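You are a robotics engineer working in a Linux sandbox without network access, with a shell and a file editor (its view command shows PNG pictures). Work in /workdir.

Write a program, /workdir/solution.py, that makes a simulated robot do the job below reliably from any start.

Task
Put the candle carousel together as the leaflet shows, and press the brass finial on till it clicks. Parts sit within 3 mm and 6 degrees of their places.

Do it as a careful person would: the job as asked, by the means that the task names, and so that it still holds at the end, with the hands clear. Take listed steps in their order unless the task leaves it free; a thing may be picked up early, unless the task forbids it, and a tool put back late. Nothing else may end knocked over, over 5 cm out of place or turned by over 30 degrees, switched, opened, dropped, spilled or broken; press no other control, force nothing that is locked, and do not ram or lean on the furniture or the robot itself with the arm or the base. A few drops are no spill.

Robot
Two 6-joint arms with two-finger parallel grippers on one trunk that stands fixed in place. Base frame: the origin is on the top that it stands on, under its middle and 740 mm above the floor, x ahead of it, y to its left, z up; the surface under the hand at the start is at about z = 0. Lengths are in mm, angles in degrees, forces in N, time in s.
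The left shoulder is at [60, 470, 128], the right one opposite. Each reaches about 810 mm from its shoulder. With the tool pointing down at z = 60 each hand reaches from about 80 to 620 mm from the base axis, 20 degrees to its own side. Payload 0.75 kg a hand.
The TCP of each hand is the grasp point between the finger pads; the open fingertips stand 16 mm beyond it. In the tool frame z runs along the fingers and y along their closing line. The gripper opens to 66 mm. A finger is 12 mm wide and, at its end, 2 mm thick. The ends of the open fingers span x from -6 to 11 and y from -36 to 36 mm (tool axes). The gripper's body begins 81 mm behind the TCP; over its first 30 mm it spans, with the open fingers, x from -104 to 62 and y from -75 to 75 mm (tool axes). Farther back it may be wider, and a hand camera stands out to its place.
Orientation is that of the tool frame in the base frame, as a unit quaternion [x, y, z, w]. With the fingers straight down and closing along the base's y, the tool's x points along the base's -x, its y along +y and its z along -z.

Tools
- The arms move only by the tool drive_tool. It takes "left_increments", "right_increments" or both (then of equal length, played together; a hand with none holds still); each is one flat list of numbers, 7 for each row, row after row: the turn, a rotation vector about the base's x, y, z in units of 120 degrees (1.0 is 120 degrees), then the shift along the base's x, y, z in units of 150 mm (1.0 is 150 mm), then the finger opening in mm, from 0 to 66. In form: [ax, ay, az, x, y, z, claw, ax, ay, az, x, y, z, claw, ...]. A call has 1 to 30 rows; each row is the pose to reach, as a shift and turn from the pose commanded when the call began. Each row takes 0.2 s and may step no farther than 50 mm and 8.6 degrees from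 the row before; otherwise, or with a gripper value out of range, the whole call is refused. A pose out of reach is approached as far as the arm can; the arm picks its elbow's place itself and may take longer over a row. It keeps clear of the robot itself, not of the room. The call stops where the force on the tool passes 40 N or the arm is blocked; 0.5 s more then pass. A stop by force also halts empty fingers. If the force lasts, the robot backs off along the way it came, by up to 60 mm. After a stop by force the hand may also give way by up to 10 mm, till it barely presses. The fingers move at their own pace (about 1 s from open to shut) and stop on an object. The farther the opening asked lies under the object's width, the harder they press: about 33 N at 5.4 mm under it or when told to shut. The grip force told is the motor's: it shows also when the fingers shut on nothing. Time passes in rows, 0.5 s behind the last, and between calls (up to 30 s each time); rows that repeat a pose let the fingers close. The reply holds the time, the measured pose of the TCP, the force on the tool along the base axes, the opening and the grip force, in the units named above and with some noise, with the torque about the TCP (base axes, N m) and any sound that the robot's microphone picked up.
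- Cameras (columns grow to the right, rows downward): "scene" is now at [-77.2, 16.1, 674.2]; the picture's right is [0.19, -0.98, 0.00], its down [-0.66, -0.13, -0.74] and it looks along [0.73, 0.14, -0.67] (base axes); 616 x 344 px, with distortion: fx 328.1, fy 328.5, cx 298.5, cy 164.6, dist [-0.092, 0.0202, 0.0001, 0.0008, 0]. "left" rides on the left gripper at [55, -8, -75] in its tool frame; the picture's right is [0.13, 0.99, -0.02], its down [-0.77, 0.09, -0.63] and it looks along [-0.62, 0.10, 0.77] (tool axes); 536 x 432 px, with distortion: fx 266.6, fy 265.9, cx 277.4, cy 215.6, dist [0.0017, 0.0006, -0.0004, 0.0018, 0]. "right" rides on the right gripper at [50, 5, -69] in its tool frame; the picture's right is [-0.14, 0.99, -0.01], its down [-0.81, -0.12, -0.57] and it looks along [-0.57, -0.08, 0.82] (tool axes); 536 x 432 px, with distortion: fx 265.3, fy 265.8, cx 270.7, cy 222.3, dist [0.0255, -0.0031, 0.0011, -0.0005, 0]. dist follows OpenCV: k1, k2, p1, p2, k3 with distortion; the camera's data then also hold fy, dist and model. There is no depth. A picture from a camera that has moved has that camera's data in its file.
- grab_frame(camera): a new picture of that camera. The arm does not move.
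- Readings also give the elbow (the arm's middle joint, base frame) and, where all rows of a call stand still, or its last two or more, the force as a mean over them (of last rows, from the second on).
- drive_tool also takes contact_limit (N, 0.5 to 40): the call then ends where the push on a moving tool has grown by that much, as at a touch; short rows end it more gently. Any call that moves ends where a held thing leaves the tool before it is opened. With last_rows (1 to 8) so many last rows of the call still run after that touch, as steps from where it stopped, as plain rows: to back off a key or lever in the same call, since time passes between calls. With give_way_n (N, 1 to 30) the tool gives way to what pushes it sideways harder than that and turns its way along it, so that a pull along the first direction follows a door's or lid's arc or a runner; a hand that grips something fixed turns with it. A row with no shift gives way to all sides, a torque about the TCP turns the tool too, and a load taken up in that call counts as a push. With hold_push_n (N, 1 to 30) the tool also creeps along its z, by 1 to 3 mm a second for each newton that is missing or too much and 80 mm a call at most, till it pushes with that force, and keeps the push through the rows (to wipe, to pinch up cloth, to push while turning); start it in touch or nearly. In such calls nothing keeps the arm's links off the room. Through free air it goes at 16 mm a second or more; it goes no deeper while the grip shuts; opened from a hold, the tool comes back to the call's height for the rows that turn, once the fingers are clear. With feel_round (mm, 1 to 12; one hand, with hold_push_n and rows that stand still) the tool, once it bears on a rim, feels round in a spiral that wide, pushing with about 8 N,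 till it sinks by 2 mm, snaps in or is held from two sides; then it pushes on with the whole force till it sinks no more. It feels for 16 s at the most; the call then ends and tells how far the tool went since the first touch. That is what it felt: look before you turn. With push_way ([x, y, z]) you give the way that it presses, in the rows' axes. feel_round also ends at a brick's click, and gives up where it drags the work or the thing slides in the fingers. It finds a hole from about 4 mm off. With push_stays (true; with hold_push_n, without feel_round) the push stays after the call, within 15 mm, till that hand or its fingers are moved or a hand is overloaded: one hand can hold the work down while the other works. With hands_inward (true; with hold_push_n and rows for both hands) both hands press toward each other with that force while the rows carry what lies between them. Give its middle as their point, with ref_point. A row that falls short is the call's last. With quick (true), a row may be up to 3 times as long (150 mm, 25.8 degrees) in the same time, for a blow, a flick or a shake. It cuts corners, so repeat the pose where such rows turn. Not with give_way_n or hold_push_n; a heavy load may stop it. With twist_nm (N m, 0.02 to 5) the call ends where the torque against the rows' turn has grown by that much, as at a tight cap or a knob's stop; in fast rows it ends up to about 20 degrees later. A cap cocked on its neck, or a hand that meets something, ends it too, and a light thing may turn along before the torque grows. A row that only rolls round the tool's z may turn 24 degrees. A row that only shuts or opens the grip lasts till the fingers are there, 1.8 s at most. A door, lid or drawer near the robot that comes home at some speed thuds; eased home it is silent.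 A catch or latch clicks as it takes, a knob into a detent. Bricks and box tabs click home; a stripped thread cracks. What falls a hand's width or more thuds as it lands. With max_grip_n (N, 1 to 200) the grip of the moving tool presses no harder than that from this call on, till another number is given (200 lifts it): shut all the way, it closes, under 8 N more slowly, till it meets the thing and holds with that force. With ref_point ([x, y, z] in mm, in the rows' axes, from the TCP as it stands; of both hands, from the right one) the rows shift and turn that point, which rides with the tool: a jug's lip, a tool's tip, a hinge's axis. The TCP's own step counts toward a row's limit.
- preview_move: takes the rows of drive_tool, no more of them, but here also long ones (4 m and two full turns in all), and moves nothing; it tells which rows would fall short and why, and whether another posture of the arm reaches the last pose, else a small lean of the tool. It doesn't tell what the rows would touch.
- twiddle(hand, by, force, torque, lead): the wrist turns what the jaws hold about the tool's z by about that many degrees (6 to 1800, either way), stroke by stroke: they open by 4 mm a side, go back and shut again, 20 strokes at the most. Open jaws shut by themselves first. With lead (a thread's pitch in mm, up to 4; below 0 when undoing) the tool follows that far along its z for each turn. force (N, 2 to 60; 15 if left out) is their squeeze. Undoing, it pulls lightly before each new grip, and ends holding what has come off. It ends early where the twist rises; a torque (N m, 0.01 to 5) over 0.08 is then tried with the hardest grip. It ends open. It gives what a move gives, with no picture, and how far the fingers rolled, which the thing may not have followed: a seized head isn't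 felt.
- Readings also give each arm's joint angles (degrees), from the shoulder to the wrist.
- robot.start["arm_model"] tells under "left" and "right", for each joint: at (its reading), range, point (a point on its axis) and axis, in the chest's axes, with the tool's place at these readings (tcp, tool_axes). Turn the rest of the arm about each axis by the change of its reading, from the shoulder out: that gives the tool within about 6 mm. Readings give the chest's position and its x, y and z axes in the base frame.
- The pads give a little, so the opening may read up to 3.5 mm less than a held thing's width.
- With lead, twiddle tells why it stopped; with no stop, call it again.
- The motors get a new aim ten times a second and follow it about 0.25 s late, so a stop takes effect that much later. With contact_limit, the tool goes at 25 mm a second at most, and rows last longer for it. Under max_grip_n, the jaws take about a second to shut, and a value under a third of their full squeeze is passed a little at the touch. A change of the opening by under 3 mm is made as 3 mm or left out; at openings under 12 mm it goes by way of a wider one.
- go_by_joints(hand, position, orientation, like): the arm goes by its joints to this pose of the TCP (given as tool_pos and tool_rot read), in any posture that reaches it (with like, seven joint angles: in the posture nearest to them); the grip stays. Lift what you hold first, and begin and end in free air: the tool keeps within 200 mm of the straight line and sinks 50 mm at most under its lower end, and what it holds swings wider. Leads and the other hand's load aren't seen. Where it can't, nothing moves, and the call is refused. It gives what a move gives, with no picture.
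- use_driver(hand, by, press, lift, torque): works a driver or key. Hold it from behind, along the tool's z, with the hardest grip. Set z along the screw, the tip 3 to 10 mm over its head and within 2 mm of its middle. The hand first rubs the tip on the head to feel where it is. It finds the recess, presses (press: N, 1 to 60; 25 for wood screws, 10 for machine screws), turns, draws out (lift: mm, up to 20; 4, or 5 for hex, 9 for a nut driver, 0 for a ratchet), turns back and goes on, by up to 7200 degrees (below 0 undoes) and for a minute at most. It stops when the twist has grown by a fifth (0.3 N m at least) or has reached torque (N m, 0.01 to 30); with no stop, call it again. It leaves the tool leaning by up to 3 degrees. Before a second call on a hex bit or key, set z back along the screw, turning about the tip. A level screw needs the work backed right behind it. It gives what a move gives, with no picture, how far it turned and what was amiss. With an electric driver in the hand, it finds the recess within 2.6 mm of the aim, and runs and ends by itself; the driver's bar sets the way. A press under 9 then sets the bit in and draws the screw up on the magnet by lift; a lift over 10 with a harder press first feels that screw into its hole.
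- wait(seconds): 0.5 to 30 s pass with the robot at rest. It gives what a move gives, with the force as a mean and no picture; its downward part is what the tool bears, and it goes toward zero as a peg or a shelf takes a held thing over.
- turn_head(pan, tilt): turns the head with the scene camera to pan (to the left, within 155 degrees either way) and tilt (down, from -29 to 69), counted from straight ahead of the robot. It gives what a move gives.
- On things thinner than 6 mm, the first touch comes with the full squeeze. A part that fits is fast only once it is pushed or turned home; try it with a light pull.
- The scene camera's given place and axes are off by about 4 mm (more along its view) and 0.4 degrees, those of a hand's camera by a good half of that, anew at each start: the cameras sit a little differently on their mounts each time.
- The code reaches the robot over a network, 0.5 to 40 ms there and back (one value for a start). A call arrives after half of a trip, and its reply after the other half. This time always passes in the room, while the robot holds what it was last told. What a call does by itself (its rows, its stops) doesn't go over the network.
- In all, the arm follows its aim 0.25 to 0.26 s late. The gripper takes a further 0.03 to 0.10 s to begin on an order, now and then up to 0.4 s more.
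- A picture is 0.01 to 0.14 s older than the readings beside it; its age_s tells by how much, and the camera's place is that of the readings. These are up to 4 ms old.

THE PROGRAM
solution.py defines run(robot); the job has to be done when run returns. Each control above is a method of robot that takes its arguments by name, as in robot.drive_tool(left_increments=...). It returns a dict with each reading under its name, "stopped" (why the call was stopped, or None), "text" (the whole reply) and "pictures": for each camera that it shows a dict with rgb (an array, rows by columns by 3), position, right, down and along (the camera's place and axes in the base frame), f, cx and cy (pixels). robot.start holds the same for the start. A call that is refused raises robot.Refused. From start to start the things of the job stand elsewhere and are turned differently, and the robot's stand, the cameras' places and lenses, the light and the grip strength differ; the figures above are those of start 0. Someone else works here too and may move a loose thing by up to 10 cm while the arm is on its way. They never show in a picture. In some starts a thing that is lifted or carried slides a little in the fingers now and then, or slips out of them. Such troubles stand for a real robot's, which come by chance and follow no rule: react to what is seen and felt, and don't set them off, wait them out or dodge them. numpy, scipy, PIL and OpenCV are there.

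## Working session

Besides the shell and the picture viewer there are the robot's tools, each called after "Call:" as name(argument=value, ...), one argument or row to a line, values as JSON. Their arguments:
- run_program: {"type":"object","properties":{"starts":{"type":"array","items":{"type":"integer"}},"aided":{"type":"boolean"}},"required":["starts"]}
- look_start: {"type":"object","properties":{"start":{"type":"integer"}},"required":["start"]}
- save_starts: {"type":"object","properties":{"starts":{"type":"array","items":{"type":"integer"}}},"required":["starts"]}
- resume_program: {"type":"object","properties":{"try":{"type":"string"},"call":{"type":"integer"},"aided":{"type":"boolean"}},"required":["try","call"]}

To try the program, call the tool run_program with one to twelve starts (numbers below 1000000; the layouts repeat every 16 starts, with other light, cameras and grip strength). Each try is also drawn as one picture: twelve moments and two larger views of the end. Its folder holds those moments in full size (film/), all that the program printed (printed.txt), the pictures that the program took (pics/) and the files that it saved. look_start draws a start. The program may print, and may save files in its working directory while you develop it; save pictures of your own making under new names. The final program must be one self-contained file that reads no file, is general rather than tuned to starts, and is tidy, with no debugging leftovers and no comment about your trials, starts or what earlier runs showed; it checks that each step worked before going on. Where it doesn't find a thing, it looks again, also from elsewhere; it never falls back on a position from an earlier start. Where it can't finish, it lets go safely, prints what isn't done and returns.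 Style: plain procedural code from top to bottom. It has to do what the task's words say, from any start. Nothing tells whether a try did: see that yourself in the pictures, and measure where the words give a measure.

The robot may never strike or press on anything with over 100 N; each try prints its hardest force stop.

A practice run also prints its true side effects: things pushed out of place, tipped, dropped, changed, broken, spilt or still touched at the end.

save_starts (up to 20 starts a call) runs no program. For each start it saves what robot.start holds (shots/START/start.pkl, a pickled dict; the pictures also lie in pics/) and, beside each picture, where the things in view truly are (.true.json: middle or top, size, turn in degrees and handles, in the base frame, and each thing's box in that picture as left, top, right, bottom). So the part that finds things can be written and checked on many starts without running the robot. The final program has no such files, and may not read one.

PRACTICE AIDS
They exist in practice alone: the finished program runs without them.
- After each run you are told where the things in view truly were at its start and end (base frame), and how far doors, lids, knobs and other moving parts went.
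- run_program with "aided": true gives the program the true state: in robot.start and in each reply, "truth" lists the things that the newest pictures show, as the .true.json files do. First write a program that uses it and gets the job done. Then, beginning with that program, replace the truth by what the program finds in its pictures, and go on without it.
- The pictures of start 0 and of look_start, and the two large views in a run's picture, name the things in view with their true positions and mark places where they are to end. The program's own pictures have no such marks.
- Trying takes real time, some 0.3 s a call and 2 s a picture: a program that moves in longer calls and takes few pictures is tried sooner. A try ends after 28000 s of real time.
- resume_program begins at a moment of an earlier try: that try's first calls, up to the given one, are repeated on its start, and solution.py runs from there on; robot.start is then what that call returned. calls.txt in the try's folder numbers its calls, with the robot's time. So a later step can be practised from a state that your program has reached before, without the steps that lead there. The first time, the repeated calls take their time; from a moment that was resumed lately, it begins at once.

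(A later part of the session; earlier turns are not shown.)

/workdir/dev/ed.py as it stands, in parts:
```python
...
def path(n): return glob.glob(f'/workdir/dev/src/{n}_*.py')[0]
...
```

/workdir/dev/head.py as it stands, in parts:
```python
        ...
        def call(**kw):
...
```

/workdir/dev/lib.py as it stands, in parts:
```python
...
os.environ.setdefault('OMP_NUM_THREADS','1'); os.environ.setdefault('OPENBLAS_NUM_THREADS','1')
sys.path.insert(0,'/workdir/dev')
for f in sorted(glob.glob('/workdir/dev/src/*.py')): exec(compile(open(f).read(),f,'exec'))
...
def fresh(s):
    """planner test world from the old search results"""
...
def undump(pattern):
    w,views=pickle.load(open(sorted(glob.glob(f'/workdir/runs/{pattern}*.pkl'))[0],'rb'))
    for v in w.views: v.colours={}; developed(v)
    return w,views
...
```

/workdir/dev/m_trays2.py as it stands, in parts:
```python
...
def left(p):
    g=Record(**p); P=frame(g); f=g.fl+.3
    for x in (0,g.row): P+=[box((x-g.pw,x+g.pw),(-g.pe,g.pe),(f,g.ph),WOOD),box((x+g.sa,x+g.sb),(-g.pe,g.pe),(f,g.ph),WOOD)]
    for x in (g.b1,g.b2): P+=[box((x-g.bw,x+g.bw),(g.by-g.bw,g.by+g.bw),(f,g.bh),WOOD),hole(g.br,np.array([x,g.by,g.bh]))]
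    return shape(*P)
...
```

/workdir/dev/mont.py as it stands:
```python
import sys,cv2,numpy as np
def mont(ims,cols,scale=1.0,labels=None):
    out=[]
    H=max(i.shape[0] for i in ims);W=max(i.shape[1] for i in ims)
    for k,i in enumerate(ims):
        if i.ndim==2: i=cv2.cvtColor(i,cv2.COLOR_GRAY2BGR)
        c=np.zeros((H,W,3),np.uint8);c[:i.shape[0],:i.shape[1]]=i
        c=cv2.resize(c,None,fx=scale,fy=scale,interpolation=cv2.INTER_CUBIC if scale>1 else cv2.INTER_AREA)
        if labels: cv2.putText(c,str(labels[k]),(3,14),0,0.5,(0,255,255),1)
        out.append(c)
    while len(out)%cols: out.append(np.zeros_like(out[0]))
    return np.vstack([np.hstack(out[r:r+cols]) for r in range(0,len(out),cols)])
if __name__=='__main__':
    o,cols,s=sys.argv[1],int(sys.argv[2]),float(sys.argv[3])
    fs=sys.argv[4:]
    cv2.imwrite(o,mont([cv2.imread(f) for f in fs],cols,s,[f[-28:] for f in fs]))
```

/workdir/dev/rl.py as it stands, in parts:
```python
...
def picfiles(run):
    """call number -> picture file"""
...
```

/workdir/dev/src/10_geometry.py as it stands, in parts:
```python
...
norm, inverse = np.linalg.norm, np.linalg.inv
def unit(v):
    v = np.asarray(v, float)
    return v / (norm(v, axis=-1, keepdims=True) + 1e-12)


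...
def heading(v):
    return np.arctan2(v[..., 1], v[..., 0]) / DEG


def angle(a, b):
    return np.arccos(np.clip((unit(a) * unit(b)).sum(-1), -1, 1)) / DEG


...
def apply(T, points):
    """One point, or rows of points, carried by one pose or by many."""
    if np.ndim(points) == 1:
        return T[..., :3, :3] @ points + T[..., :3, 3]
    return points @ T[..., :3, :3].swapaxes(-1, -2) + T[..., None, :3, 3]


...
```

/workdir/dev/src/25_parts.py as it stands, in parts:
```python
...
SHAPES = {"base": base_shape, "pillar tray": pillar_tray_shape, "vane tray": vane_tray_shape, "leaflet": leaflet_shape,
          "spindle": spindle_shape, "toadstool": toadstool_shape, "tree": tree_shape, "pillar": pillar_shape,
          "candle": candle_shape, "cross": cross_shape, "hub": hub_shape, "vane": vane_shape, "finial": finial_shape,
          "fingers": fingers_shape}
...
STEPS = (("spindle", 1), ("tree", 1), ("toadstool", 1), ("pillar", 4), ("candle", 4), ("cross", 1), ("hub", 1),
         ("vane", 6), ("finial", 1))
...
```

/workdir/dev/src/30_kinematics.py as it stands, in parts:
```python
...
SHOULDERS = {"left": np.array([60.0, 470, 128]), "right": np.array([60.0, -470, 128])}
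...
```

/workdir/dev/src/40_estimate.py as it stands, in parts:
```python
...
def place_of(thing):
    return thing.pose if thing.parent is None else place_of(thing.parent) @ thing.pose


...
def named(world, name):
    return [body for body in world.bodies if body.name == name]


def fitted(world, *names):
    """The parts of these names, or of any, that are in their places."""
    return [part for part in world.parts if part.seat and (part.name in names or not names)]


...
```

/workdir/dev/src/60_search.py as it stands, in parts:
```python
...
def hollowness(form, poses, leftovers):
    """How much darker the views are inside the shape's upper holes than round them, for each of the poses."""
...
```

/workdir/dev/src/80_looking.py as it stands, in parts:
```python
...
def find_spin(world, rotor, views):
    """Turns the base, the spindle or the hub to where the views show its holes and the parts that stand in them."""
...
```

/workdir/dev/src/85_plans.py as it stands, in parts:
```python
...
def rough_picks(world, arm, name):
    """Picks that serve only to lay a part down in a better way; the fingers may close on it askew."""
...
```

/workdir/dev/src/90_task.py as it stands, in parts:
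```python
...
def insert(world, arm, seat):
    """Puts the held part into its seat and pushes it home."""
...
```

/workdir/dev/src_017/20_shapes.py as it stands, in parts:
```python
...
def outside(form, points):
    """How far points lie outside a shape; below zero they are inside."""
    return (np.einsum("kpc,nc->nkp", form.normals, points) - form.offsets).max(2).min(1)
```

View /workdir/tmp/a.png

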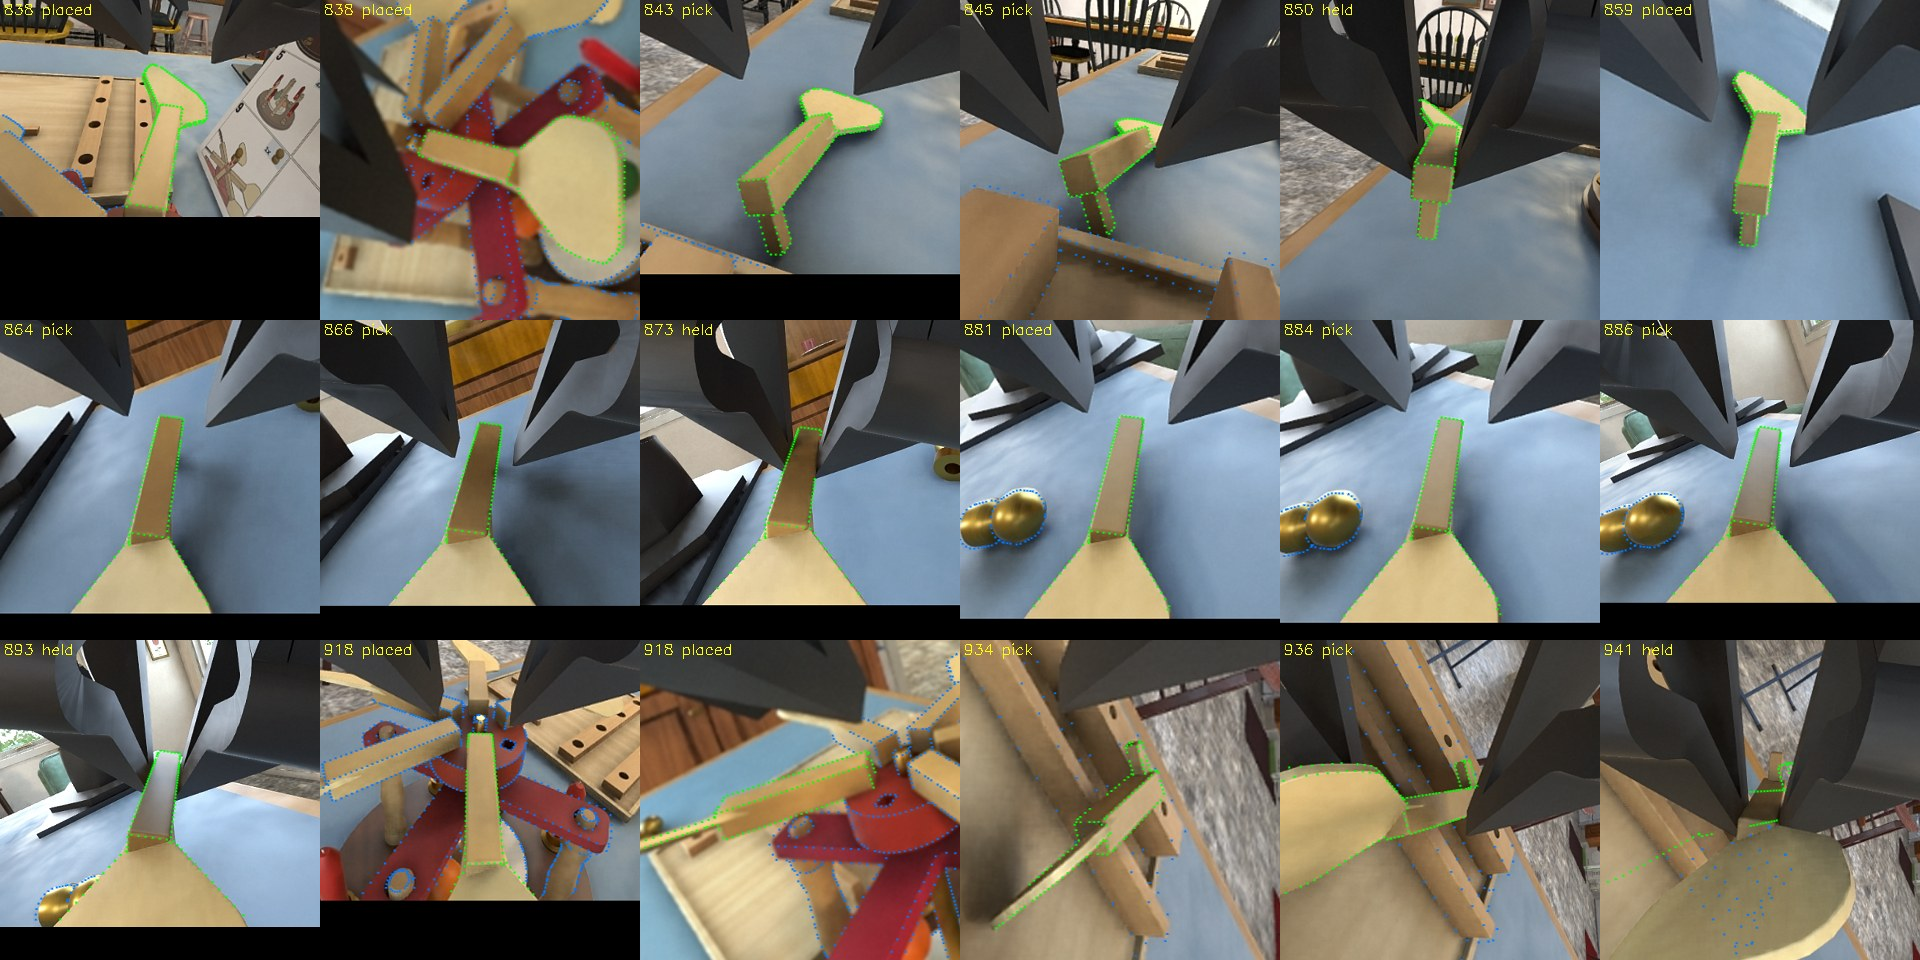

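```bash
cd /workdir && cat dev/rl.py; grep "find vane\|TROUBLE" runs/022_start118/log.txt | cut -c1-100 | head -14; ls runs/022_start118/pics | tail -3; ls runs/022_start118/*.pkl
```

```text
import pickle,glob
def replies(run):
    f=open(glob.glob(f'/workdir/runs/{run}')[0]+'/replies.pkl','rb'); R=[None]
    while True:
        try: R.append(pickle.load(f))
        except EOFError: return R
def picfiles(run):
    """call number -> picture file"""
    import json,os
    d=glob.glob(f'/workdir/runs/{run}')[0]; R=replies(run); out={}
    fs=[(f[:-5]+'.png',json.load(open(f))['position']) for f in sorted(glob.glob(d+'/pics/*.json')) if 'true' not in f]
    for i,e in enumerate(R):
        if e and e[0]=='grab_frame':
            (c,p),=e[2]['pictures'].items()
            m=[f for f in fs if c in f[0].split('/')[-1] and list(f[1])==list(p['position'])]
            if m: out[i]=m[0][0]; fs.remove(m[0])
    return out
#46 find vane tray [499. 242.   2.] 0.28 0.45 1380 0.48
#46 find vane [561. 286.  24.] 0.28 0.83 304 0.82
#46 find vane [419. 275.  23.] 0.24 0.83 349 0.80
#46 find vane [465. 138.  26.] 0.30 0.74 321 0.75
#46 find vane [422. 214.  24.] 0.28 0.81 280 0.72
#46 find vane [565. 223.  25.] 0.27 0.77 294 0.70
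#46 find vane [426. 231.  14.] 0.19 0.75 113 0.66
#46 find vane [611.  66.   3.] 0.31 0.70 283 0.70
#588 TROUBLE a move stopped short: stopped (left hand): the held thing left the tool; the commanded 
#600 find vane [550. 219.  27.] 0.25 0.68 281 0.65
#941 TROUBLE there is no place for the vane
#957 TROUBLE there is no place for the vane
#970 TROUBLE there is no place for the vane
#983 TROUBLE there is no place for the vane
991_left.png
996_left.json
996_left.png
runs/022_start118/motion.pkl
runs/022_start118/replies.pkl
runs/022_start118/snaps.pkl
runs/022_start118/world_0046_survey.pkl
runs/022_start118/world_0588_trouble.pkl
runs/022_start118/world_0600_survey.pkl
runs/022_start118/world_0941_trouble.pkl
runs/022_start118/world_0956_survey.pkl
runs/022_start118/world_0957_trouble.pkl
runs/022_start118/world_0969_survey.pkl
runs/022_start118/world_0970_trouble.pkl
runs/022_start118/world_0982_survey.pkl
runs/022_start118/world_0983_trouble.pkl
runs/022_start118/world_0998_survey.pkl
runs/022_start118/world_0999_trouble.pkl
runs/022_start118/world_1013_survey.pkl
runs/022_start118/world_1014_trouble.pkl
runs/022_start118/world_1027_end.pkl
runs/022_start118/world_1027_survey.pkl
```

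```bash
cd /workdir && cat > dev/pv.py <<'EOF'
# pv.py RUN call... : raw pictures (hand cameras turned upright) -> tmp/a.png
import sys,cv2,numpy as np; sys.path.insert(0,'/workdir/dev')
from rl import *
P=picfiles(sys.argv[1]); ims=[]
for c in map(int,sys.argv[2:]):
    c=min(P,key=lambda k:abs(k-c)); im=cv2.imread(P[c])
    im=cv2.resize(im,(536,432)) if 'scene' in P[c] else im[::-1,::-1].copy(); cv2.putText(im,str(c),(3,14),0,.5,(0,255,255)); ims.append(im)
n=min(3,len(ims)); ims+=[ims[0]*0]*(-len(ims)%n); cv2.imwrite('/workdir/tmp/a.png',np.vstack([np.hstack(ims[i:i+n]) for i in range(0,len(ims),n)]))
EOF
python3 dev/pv.py 022_start118 934 936 941; sed -n '/^#574 PICK/,/^#600 PICK/p' runs/022_start118/log.txt | grep -v "track\|still [^v]" | cut -c1-200
```

```text
#574 PICK hub left [534. 427.  -6.] 3.98 [  3.  42.  72. -19.  81. 131.] tilt 24.00 [ 0.   -0.    9.99] 64.92 5.99 32.00
#576 swing left [  3.  38.  68. -19.  87. 128.] err [-0.02  0.03 -0.36  0.07 -0.07 -0.38]
#578 glide left [ -1.   0. -41.] err [-0.04  0.08 -0.32] F [2.1, 0.5, 3.4]
#580 glide left [ 0. -0. -8.] err [-0.37  0.02 -0.3 ] F [1.3, 0.2, 1.5]
#580 line_up 0 [ 0.34 -0.04  0.3 ]
#581 gap 53.40 52.92
#582 glide left [ 0.  0. 22.] err [ 0.55 -0.51  0.91] F [-1.0, -1.1, -3.7]
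#583 glide left [ 9. 15. 12.] err [ 0.27  0.11 -0.3 ] F [-8.9, -1.0, -1.3]
#583 === step 28 t 781.60 real 1227 cpu 162 size 99.85 seated 12 unknown []
#584 PLACE hub spindle [422.  -5. 144.] 0.13 [-52.  35.  53.  -0.  68.   3.] 18.79 32.00
#586 swing right [27. 24. 66. 40. 83.  7.] err [ 0.03 -0.25  0.21 -0.2   0.08  0.22]
#587 spin spindle 0 0.27 0.27
#588   text ['stopped (left hand): the held thing left the tool; the commanded pose is now the measured one']
#588 TROUBLE a move stopped short: stopped (left hand): the held thing left the tool; the commanded pose is now the measured one
#588 === step 29 t 788.60 real 1237 cpu 163 size 99.85 seated 12 unknown []
#590 swing right [  0. -29. 108.   0.  81.   0.] err [-0.03 -0.01 -0.08  0.22 -0.12  0.01]
#593 swing right [ 59.  30.  52. -14.  91. -31.] err [-0.01 -0.06 -0.09  0.13  0.32  0.18]
#595 swing left [ -9. -21. 118.   0.  78.  55.] err [-0.16 -0.07 -0.28  0.35  0.24 -0.29]
#597 swing right [ 29.  27.  61.   7.  88. -71.] err [ 0.1  -0.2   0.2  -0.25 -0.25  0.2 ]
#599 swing left [-53.  27.  60.   5.  86.  15.] err [-0.04 -0.22  0.28  0.28  0.05 -0.03]
#600 spin spindle 356 0.11 0.10
#600 still vane tray 0.67 1062
#600 still vane 0.62 235
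#600 still vane 0.74 233
#600 still vane 0.75 350
#600 still vane 0.73 207
#600 still vane 0.12 240
#600 still vane 0.74 272
#600 find hub [537. 181.  12.] 0.33 0.76 349 0.76
#600 find vane [550. 219.  27.] 0.25 0.68 281 0.65
#600 PICK hub left [538. 181.   2.] 7.21 [-39.  42.  69.  26.  61. -77.] tilt 24.00 [ 0.   -0.    9.99] 66 6.76 32.00
```

View /workdir/tmp/a.png

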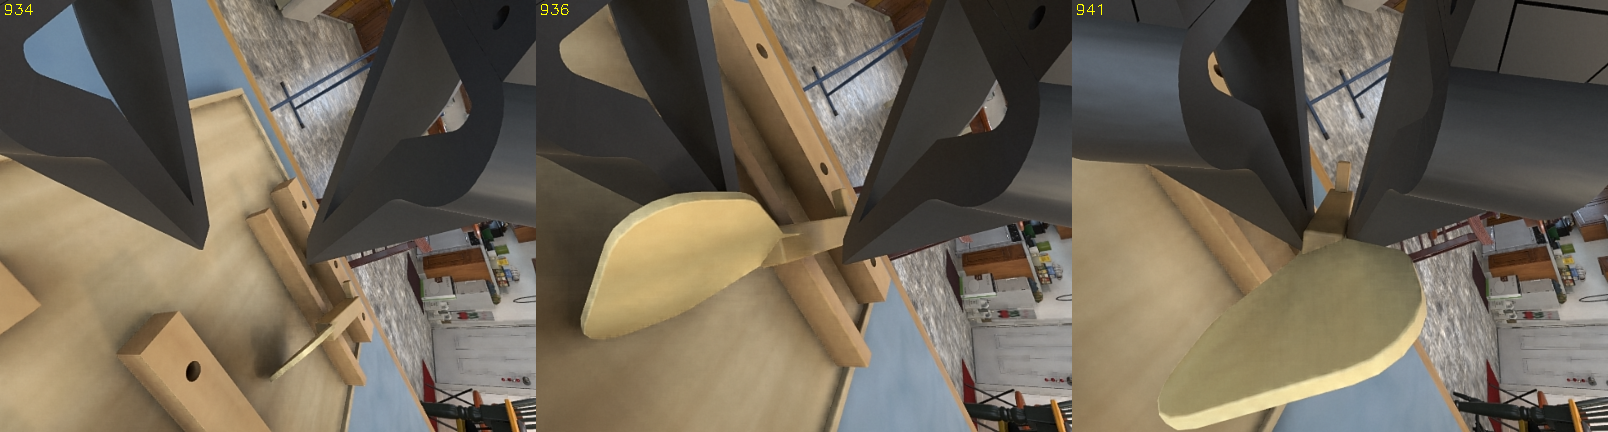

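```bash
cd /workdir
cat tmp/t4.py; cat > tmp/t11.py <<'EOF'
import sys; sys.path.insert(0,'dev')
from lib import *
def rep(w,tag):
    for v in named(w,'vane'):
        if v.seat: continue
        P=place_of(v); d=[[round(norm((apply(P,X*x)-s)[:2])) for x in (0,50,100)] for s in SHOULDERS.values()]
        if min(d[0][1],d[1][1])<640: continue
        o=f'{tag} peg {P[:3,3].round()} hd {heading(P[:3,0]):.0f} {d} base {place_of(w.bodies[0])[:2,3].round()}'
        keep=[(u,u.seat) for u in named(w,'vane')]
        for u,_ in keep:
            if u is not v and not u.seat: u.seat=1
        for a in w.arms:
            c=sorted(rough_picks(w,a,'vane'),key=lambda p:p.cost); o+=f' {a.name[0]} n{sum(np.isfinite(p.cost) for p in c)} c{c[0].cost:.0f} sk{angle(c[0].grip[:3,1]*np.sign(c[0].grip[1,1]),Y):.0f}'
        for u,s in keep: u.seat=s
        print(o)
w,_=undump('022_start115/world_1414'); rep(w,115)
for p in fitted(w): p.known=False
rep(w,'115 empty')
for s in range(16): rep(fresh(s),s)
EOF
python3 tmp/t11.py
```

```text
import sys; sys.path.insert(0,'dev')
from lib import *
from multiprocessing import Pool
def job(s):
    w=fresh(s); rk=[seat_pose(x)[:3,3] for x in seats(w,'vane',RACKS)]; o=[]; ims=[]
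    lv=[v for v in named(w,'vane') if min(norm(place_of(v)[:3,3]-r) for r in rk)>8]
    ps=[p for a in w.arms for p in rough_picks(w,a,'vane') if np.isfinite(p.cost)]
    for v in lv:
        P=place_of(v); d=apply(P,X*28)-SHOULDERS['left']; q=sorted([p for p in ps if p.part is v],key=lambda p:p.cost)
        t=f'{s} {P[:3,3].round()} dist {norm(d[:2]):.0f} rel {wrap(heading(P[:3,0])-heading(d)):.0f} roll {np.degrees(np.arcsin(P[2,1])):.0f} pitch {np.degrees(np.arcsin(P[2,0])):.0f} edge {room_on_table(w,P[:3,3]):.0f}'
        if q: p=q[0]; T=P@p.grip; t+=f' n{len(q)} {p.arm.name} cost {p.cost-40:.1f} tilt {angle(T[:3,2],-Z):.0f} y {p.grip[:3,1]} spot {apply(p.grip,PAD).round()}'
        o.append(t)
    return '\n'.join(o),ortho(w,0,90,(580,100,0),1.1,(420,330))
R=Pool(2).map(job,range(16))
print('\n'.join(r[0] for r in R if r[0])); out([R[s][1] for s in (0,4,6,8,10,11,13,14)],4)
115 peg [638.  10.   7.] hd 58 [[739, 735, 734], [751, 798, 845]] base [432. -61.] l n16 c52 sk41 r n0 cinf sk36
115 empty peg [638.  10.   7.] hd 58 [[739, 735, 734], [751, 798, 845]] base [432. -61.] l n17 c52 sk41 r n0 cinf sk36
0 peg [668. 134.  10.] hd -136 [[694, 682, 672], [857, 808, 759]] base [451.  35.] l n60 c52 sk50 r n0 cinf sk31
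1 peg [643. 231.  18.] hd -15 [[630, 680, 729], [912, 934, 958]] base [460.  32.] l n60 c41 sk3 r n0 cinf sk47
2 peg [680. 174.  16.] hd -179 [[687, 642, 598], [894, 859, 827]] base [465. -64.] l n60 c40 sk2 r n0 cinf sk48
2 peg [680. 114.  16.] hd -179 [[715, 672, 631], [852, 816, 782]] base [465. -64.] l n60 c41 sk3 r n0 cinf sk45
4 peg [648.  42.  12.] hd -65 [[727, 771, 815], [779, 768, 759]] base [ 470. -102.] l n6 c53 sk42 r n0 cinf sk45
5 peg [616.  55.  25.] hd 174 [[694, 652, 611], [765, 733, 703]] base [423. -91.] l n60 c40 sk3 r n47 c51 sk41
6 peg [614. 123.   5.] hd -97 [[654, 677, 702], [812, 773, 735]] base [467. -38.] l n60 c46 sk33 r n0 cinf sk51
8 peg [603.  54.  -7.] hd 15 [[684, 715, 749], [754, 799, 843]] base [466. -79.] l n12 c50 sk24 r n0 cinf sk31
10 peg [691.  68.  11.] hd -93 [[748, 774, 802], [829, 796, 765]] base [529. -99.] l n0 cinf sk46 r n0 cinf sk45
11 peg [629.  77.   5.] hd 81 [[692, 672, 655], [789, 829, 870]] base [449.  35.] l n60 c41 sk5 r n0 cinf sk48
12 peg [601. 159.   7.] hd 1 [[624, 667, 710], [830, 863, 898]] base [440.  20.] l n60 c41 sk9 r n0 cinf sk48
13 peg [710. 103.   8.] hd 179 [[746, 703, 661], [866, 831, 797]] base [469. -38.] l n60 c45 sk22 r n0 cinf sk48
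14 peg [645. 189.   8.] hd -97 [[648, 666, 686], [881, 841, 802]] base [431.  13.] l n60 c45 sk29 r n0 cinf sk50
```

```bash
cd /workdir && cat > tmp/t12.py <<'EOF'
import sys; sys.path.insert(0,'dev')
from lib import *
rng=np.random.default_rng(0)
for n,_ in STEPS:
    f=SHAPES[n](); P=rng.uniform(f.corners.min(0),f.corners.max(0),(40000,3)); com=P[np.hstack([outside(f,p) for p in np.array_split(P,40)])<0].mean(0)
    if n!='vane': com[:2]=0
    C=f.corners-com; u=unit(rng.normal(size=(1500,3))); u0=u.copy()
    for it in range(500):
        low=C[(u@C.T).argmin(1)]; g=low-u*(low*u).sum(1)[:,None]; u=unit(u+unit(g)*(0.02 if it<400 else 0.003))
    if n=='vane': key=np.c_[-np.degrees(np.arcsin(u[:,0])),np.degrees(np.arctan2(u[:,1],u[:,2]))]
    else: key=angle(u,Z)[:,None]
    o=[]; left=np.ones(len(u),bool)
    while left.any():
        i=np.nonzero(left)[0][0]; m=left&(norm(key-key[i],axis=1)<6); left&=~m
        marg=(angle(u0[~m],u[i]).min() if n=='vane' else abs(angle(u0[~m],Z)-key[i,0]).min()) if (~m).any() else 99
        o.append((round(m.mean(),2),np.median(key[m],0).round().tolist(),round(marg)))
    print(n,com.round(1),f.middle.round(1),[(float(a),b,c) for a,b,c in sorted(o,reverse=True)])
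EOF
python3 tmp/t12.py
```

```text
spindle [ 0.   0.  13.3] [-0.  -0.  22.2] [(0.64, [107.0], 33), (0.36, [0.0], 74)]
tree [ 0.   0.  31.2] [-0.  -0.  29.7] [(1.0, [100.0], 95), (0.0, [0.0], 6)]
toadstool [ 0.   0.  31.4] [-0.  -0.  32.6] [(0.99, [81.0], 75), (0.0, [180.0], 5), (0.0, [0.0], 7)]
pillar [ 0.   0.  64.7] [-0.  -0.  64.6] [(1.0, [90.0], 87), (0.0, [180.0], 4)]
candle [ 0.   0.  33.7] [-0.3 -0.3 32.4] [(0.99, [90.0], 81), (0.01, [0.0], 10), (0.0, [180.0], 5)]
cross [0.  0.  3.9] [ 0.  -0.   3.8] [(0.49, [180.0], 87), (0.45, [0.0], 86), (0.05, [90.0], 3)]
hub [0.  0.  7.8] [-0.  -0.   7.8] [(0.36, [180.0], 73), (0.36, [0.0], 74), (0.28, [90.0], 16)]
vane [42.5 -0.   5.3] [51.3 -0.   4.9] [(0.3, [0.0, 165.0], 29), (0.25, [10.0, -29.0], 31), (0.2, [0.0, 134.0], 6), (0.12, [-6.0, -72.0], 5), (0.02, [5.0, -46.0], 2), (0.01, [9.0, -36.0], 3), (0.01, [2.0, -53.0], 2), (0.01, [-2.0, 126.0], 2), (0.01, [-2.0, -63.0], 1), (0.01, [-4.0, 119.0], 3), (0.01, [-6.0, 112.0], 1), (0.01, [-8.0, 101.0], 1), (0.01, [-8.0, -77.0], 3), (0.01, [-11.0, -89.0], 2), (0.0, [90.0, -114.0], 1), (0.0, [7.0, -8.0], 2), (0.0, [5.0, 1.0], 2), (0.0, [-0.0, 156.0], 2), (0.0, [0.0, 149.0], 1), (0.0, [-2.0, 173.0], 2), (0.0, [-3.0, 33.0], 3), (0.0, [-4.0, 177.0], 2), (0.0, [-5.0, -176.0], 1), (0.0, [-6.0, 50.0], 2), (0.0, [-8.0, -159.0], 1), (0.0, [-10.0, -133.0], 2), (0.0, [-10.0, -140.0], 1), (0.0, [-11.0, 91.0], 5), (0.0, [-11.0, 85.0], 3), (0.0, [-11.0, 79.0], 3), (0.0, [-11.0, -96.0], 1), (0.0, [-11.0, -109.0], 4), (0.0, [-11.0, -113.0], 2), (0.0, [-11.0, -127.0], 1), (0.0, [-90.0, 169.0], 2), (0.0, [-90.0, 162.0], 2), (0.0, [-90.0, 150.0], 2), (0.0, [-90.0, 108.0], 2), (0.0, [-90.0, 98.0], 2), (0.0, [-90.0, 63.0], 3), (0.0, [-90.0, 47.0], 2), (0.0, [-90.0, -3.0], 2), (0.0, [-90.0, -73.0],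 2), (0.0, [-90.0, -104.0], 2), (0.0, [-90.0, -133.0], 2)]
finial [ 0.   0.  17.8] [-0.  -0.  18.3] [(0.94, [87.0], 60), (0.06, [0.0], 27), (0.0, [180.0], 5)]
```

```bash
cd /workdir && for x in "114 590 599" "115 905 913" "115 950 958" "119 795 804" "115 1322 1331"; do set -- $x; echo "-- $1"; awk -v a=$2 -v b=$3 '{n=substr($1,2)+0} n>=a&&n<=b' runs/022_start$1/log.txt | grep -v "swing\|still\|track \(spin\|tree\|toad\|hub\)\|spin \|===\|PICK\|TURN" | cut -c1-130; done; grep -h END runs/022_start11[4589]/log.txt | sed 's/np.float64//g; s/[(),'"'"']//g'
```

```text
-- 114
#590 enter [0. 0. 0.] [ 0.26 -0.12 -1.45] F [0.6, 1.4, 2.4]
#591 enter [0. 0. 0.] [ 0.46  0.31 -3.63] F [-2.4, -4.1, 1.9]
#593 track candle True 0.82 112 [-0.28  0.03 -0.28  0.12  0.12  0.83]
#593 entered [ 0.18  0.31 -3.87] 0.38
#594 glide right [ -0.  -0. -10.] err [0.43 0.5  1.86] F [4.0, 3.6, 11.9]
#594 sunk [-0.64 -0.39  0.34] F [4.0, 3.6, 11.9]
#597 glide right [ -4. -28.  87.] err [-0.41  0.4   0.09] F [0.4, 0.1, -2.7]
#599 track candle True 0.82 110 [ 0.43  0.28  0.31  0.44 -0.4   0.2 ]
#599 settle candle [-0.12 -0.16  2.89] 0.56 0.00
#599 track candle True 0.82 111 [-0.03  0.06  0.02  0.27 -0.2   0.11]
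#599 settled 2.91
#599 PLACED candle False
-- 115
#905 enter [0. 0. 0.] [ 0.2   0.71 -4.24] F [-6.1, -2.7, 0.8]
#907 track candle True 0.77 113 [-0.27 -0.31  0.14 -0.34  0.05  0.7 ]
#907 entered [-0.31  0.46 -4.07] 0.34
#908 glide right [  0.  -0. -11.] err [0.18 0.05 2.1 ] F [3.5, 1.2, 8.3]
#908 sunk [0.03 0.48 0.6 ] F [3.5, 1.2, 8.3]
#911 glide right [ 20. -43.  30.] err [ 0.88 -0.01  2.2 ] F [-0.4, 0.0, -2.1]
#913 track candle True 0.83 129 [-0.28 -0.34  0.14 -0.36  0.2   1.03]
#913 settle candle [ 0.53 -0.17  2.29] 0.18 0.00
#913 track candle True 0.81 129 [-0.02 -0.11  0.06  0.25 -0.51  0.46]
#913 settled 2.35
#913 PLACED candle False
-- 115
#950 sunk [-0.65  0.04  1.44] F [3.3, 5.1, 4.8]
#951 sunk [-0.31  0.17  0.86] F [-4.7, -5.7, 5.3]
#952 sunk [-0.07  0.54  0.76] F [-2.4, -3.7, 9.0]
#956 glide right [-42. -15. 103.] err [ 0.69 -1.48  2.47] F [-0.1, 0.2, -3.1]
#958 track candle True 0.82 111 [ 0.17  0.16  0.05  0.05 -0.23  0.05]
#958 settle candle [0.07 0.35 4.78] 0.90 0.00
#958 track candle True 0.81 110 [-0.11 -0.16  0.16  0.33 -0.86 -0.1 ]
#958 settled 4.93
#958 PLACED candle False
-- 119
#795 line_up 3 [-0.   -0.1  -0.72]
#796 enter [0. 0. 0.] [-0.19 -0.15 -4.23] F [-0.4, 0.7, 1.5]
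#798 track vane False 0.23 135 [ 0. -0.  0. -0.  0.  0.]
#798 track vane True 0.68 195 [ 0.12 -0.09 -0.19  0.4  -0.3   0.25]
#798 entered [-9.09 14.77 -4.09] 1.73
#799 glide left [ -0.  -0. -11.] err [-0.37 -1.18 -0.45] F [2.7, -1.7, 7.2]
#799 sunk [-10.3   14.48  -1.89] F [2.7, -1.7, 7.2]
#802 glide left [ 0.  0. 49.] err [-0.32 -0.38 -1.46] F [-5.2, 5.8, -3.6]
#804 track vane True 0.76 219 [ 0.41 -0.32  0.36  0.82  0.11 -0.07]
#804 track vane False 0.16 239 [ 0. -0.  0.  0. -0. -0.]
#804 TROUBLE the vane is not where it was put
-- 115
#1322 enter [0. 0. 0.] [-0.29  0.49 -5.9 ] F [-2.8, 4.9, -1.3]
#1324 track vane True 0.79 222 [ 0.31 -0.15  0.85  0.84 -0.24  0.3 ]
#1324 track vane True 0.69 103 [ 0.34 -0.11  0.46  1.68  0.35  0.26]
#1324 track vane True 0.74 102 [ 0.51 -0.13  0.11  1.37  0.18  0.66]
#1324 track vane True 0.75 212 [-0.2  -0.26  0.04 -0.03  0.04  0.14]
#1324 entered [-0.49  0.69 -5.5 ] 1.23
#1325 glide left [ -0.   0. -10.] err [-0.49  0.14  2.54] F [8.6, -11.3, 3.4]
#1325 sunk [-0.15  1.06  1.23] F [8.6, -11.3, 3.4]
#1326 sunk [ 1.61  0.98 -6.06] F [-0.7, 0.2, 6.3]
#1329 glide left [-5.  7. 48.] err [-0.31 -0.2  -0.67] F [-8.3, 10.5, -6.8]
#1331 track vane True 0.75 258 [ 0.45 -0.28  0.44  0.7  -0.   -0.13]
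#1331 track vane True 0.71 121 [0.41 0.1  0.35 0.88 0.28 0.06]
#1331 track vane True 0.77 218 [ 0.35 -0.13  0.25  1.27 -0.    0.06]
#1331 track vane True 0.77 222 [-1.07 -0.81  6.48  1.14  3.48 -0.71]
#1331 settle vane [0.38 0.42 0.32] 2.71 0.40
#1331 track vane True 0.74 247 [ 0.28  0.3  -0.03  1.42 -0.81  0.47]
#1331 settled 0.25
#1331 PLACED vane True
#1156 END [spindle -0.1 0.0 tree 0.0 0.0 toadstool 0.3 -0.0 pillar 0.0 -0.0 pillar -0.1 -0.0 pillar 0.0 0.0 pillar 0.1 0.0 candle 0.1 0.0 candle -0.1 0.0 candle 0.1 -0.0 candle 0.1 0.0 cross -0.2 0.3 hub 0.5 -0.0 vane 0.4 0.5 vane 0.5 0.7 vane 0.5 0.4 vane 0.6 0.5 vane 0.4 0.6 vane 0.6 0.6 finial 0.7 0.0]
#1479 END [spindle -0.3 -0.0 tree 0.1 0.0 toadstool 0.3 -0.0 pillar 0.0 0.0 pillar -0.1 -0.0 pillar -0.1 -0.0 pillar -0.0 0.0 candle 0.0 0.0 candle 0.0 -0.0 candle 0.1 -0.0 candle 0.2 0.0 cross -0.2 -0.2 hub 0.8 -0.0 vane 0.6 -0.1 vane 0.5 0.0 vane 0.5 0.1 vane 0.3 0.3 vane 0.5 0.3]
#1027 END [spindle -0.1 -0.0 tree 0.0 0.0 toadstool 0.2 0.0 pillar -0.1 0.0 pillar -0.1 -0.0 pillar -0.0 0.0 pillar -0.1 0.0 candle 0.5 -0.0 candle 0.0 0.0 candle 0.0 0.0 candle 0.1 0.0 cross -0.4 0.1 hub 0.7 0.0 vane 0.2 0.1 vane 0.2 0.1 vane 0.3 -1.1 vane 0.2 -0.0 vane 0.3 -0.2]
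#1122 END [spindle -0.1 -0.0 tree -0.0 0.0 toadstool 0.3 -0.0 pillar -0.0 -0.0 pillar -0.0 0.0 pillar -0.0 0.0 pillar -0.1 -0.0 candle 0.4 -0.0 candle 0.4 -0.0 candle 0.1 0.0 candle 0.2 -0.0 cross -0.4 -0.1 hub 0.5 -0.0 vane 0.2 0.4 vane 0.5 0.3 vane 0.3 0.1 vane 0.4 0.5 vane 0.5 0.2 vane 0.5 0.3 finial 0.4 0.0]
```

```bash
cd /workdir && ls runs/022_start114 runs/022_start114/film && python3 -c "
import cv2; im=cv2.imread('runs/022_start114/film.png'); print(im.shape)"
```

```text
runs/022_start114:
calls.txt
film
film.png
log.txt
motion.pkl
pics
printed.txt
replies.pkl
snaps.pkl
solution.py
world_0047_survey.pkl
world_0058_survey.pkl
world_0683_trouble.pkl
world_0696_survey.pkl
world_1156_end.pkl
world_1156_survey.pkl

runs/022_start114/film:
00_0s.png
01_32s.png
02_106s.png
03_211s.png
04_315s.png
05_479s.png
06_660s.png
07_774s.png
08_913s.png
09_1130s.png
10_1303s.png
11_1459s.png
(1000, 1280, 3)
```

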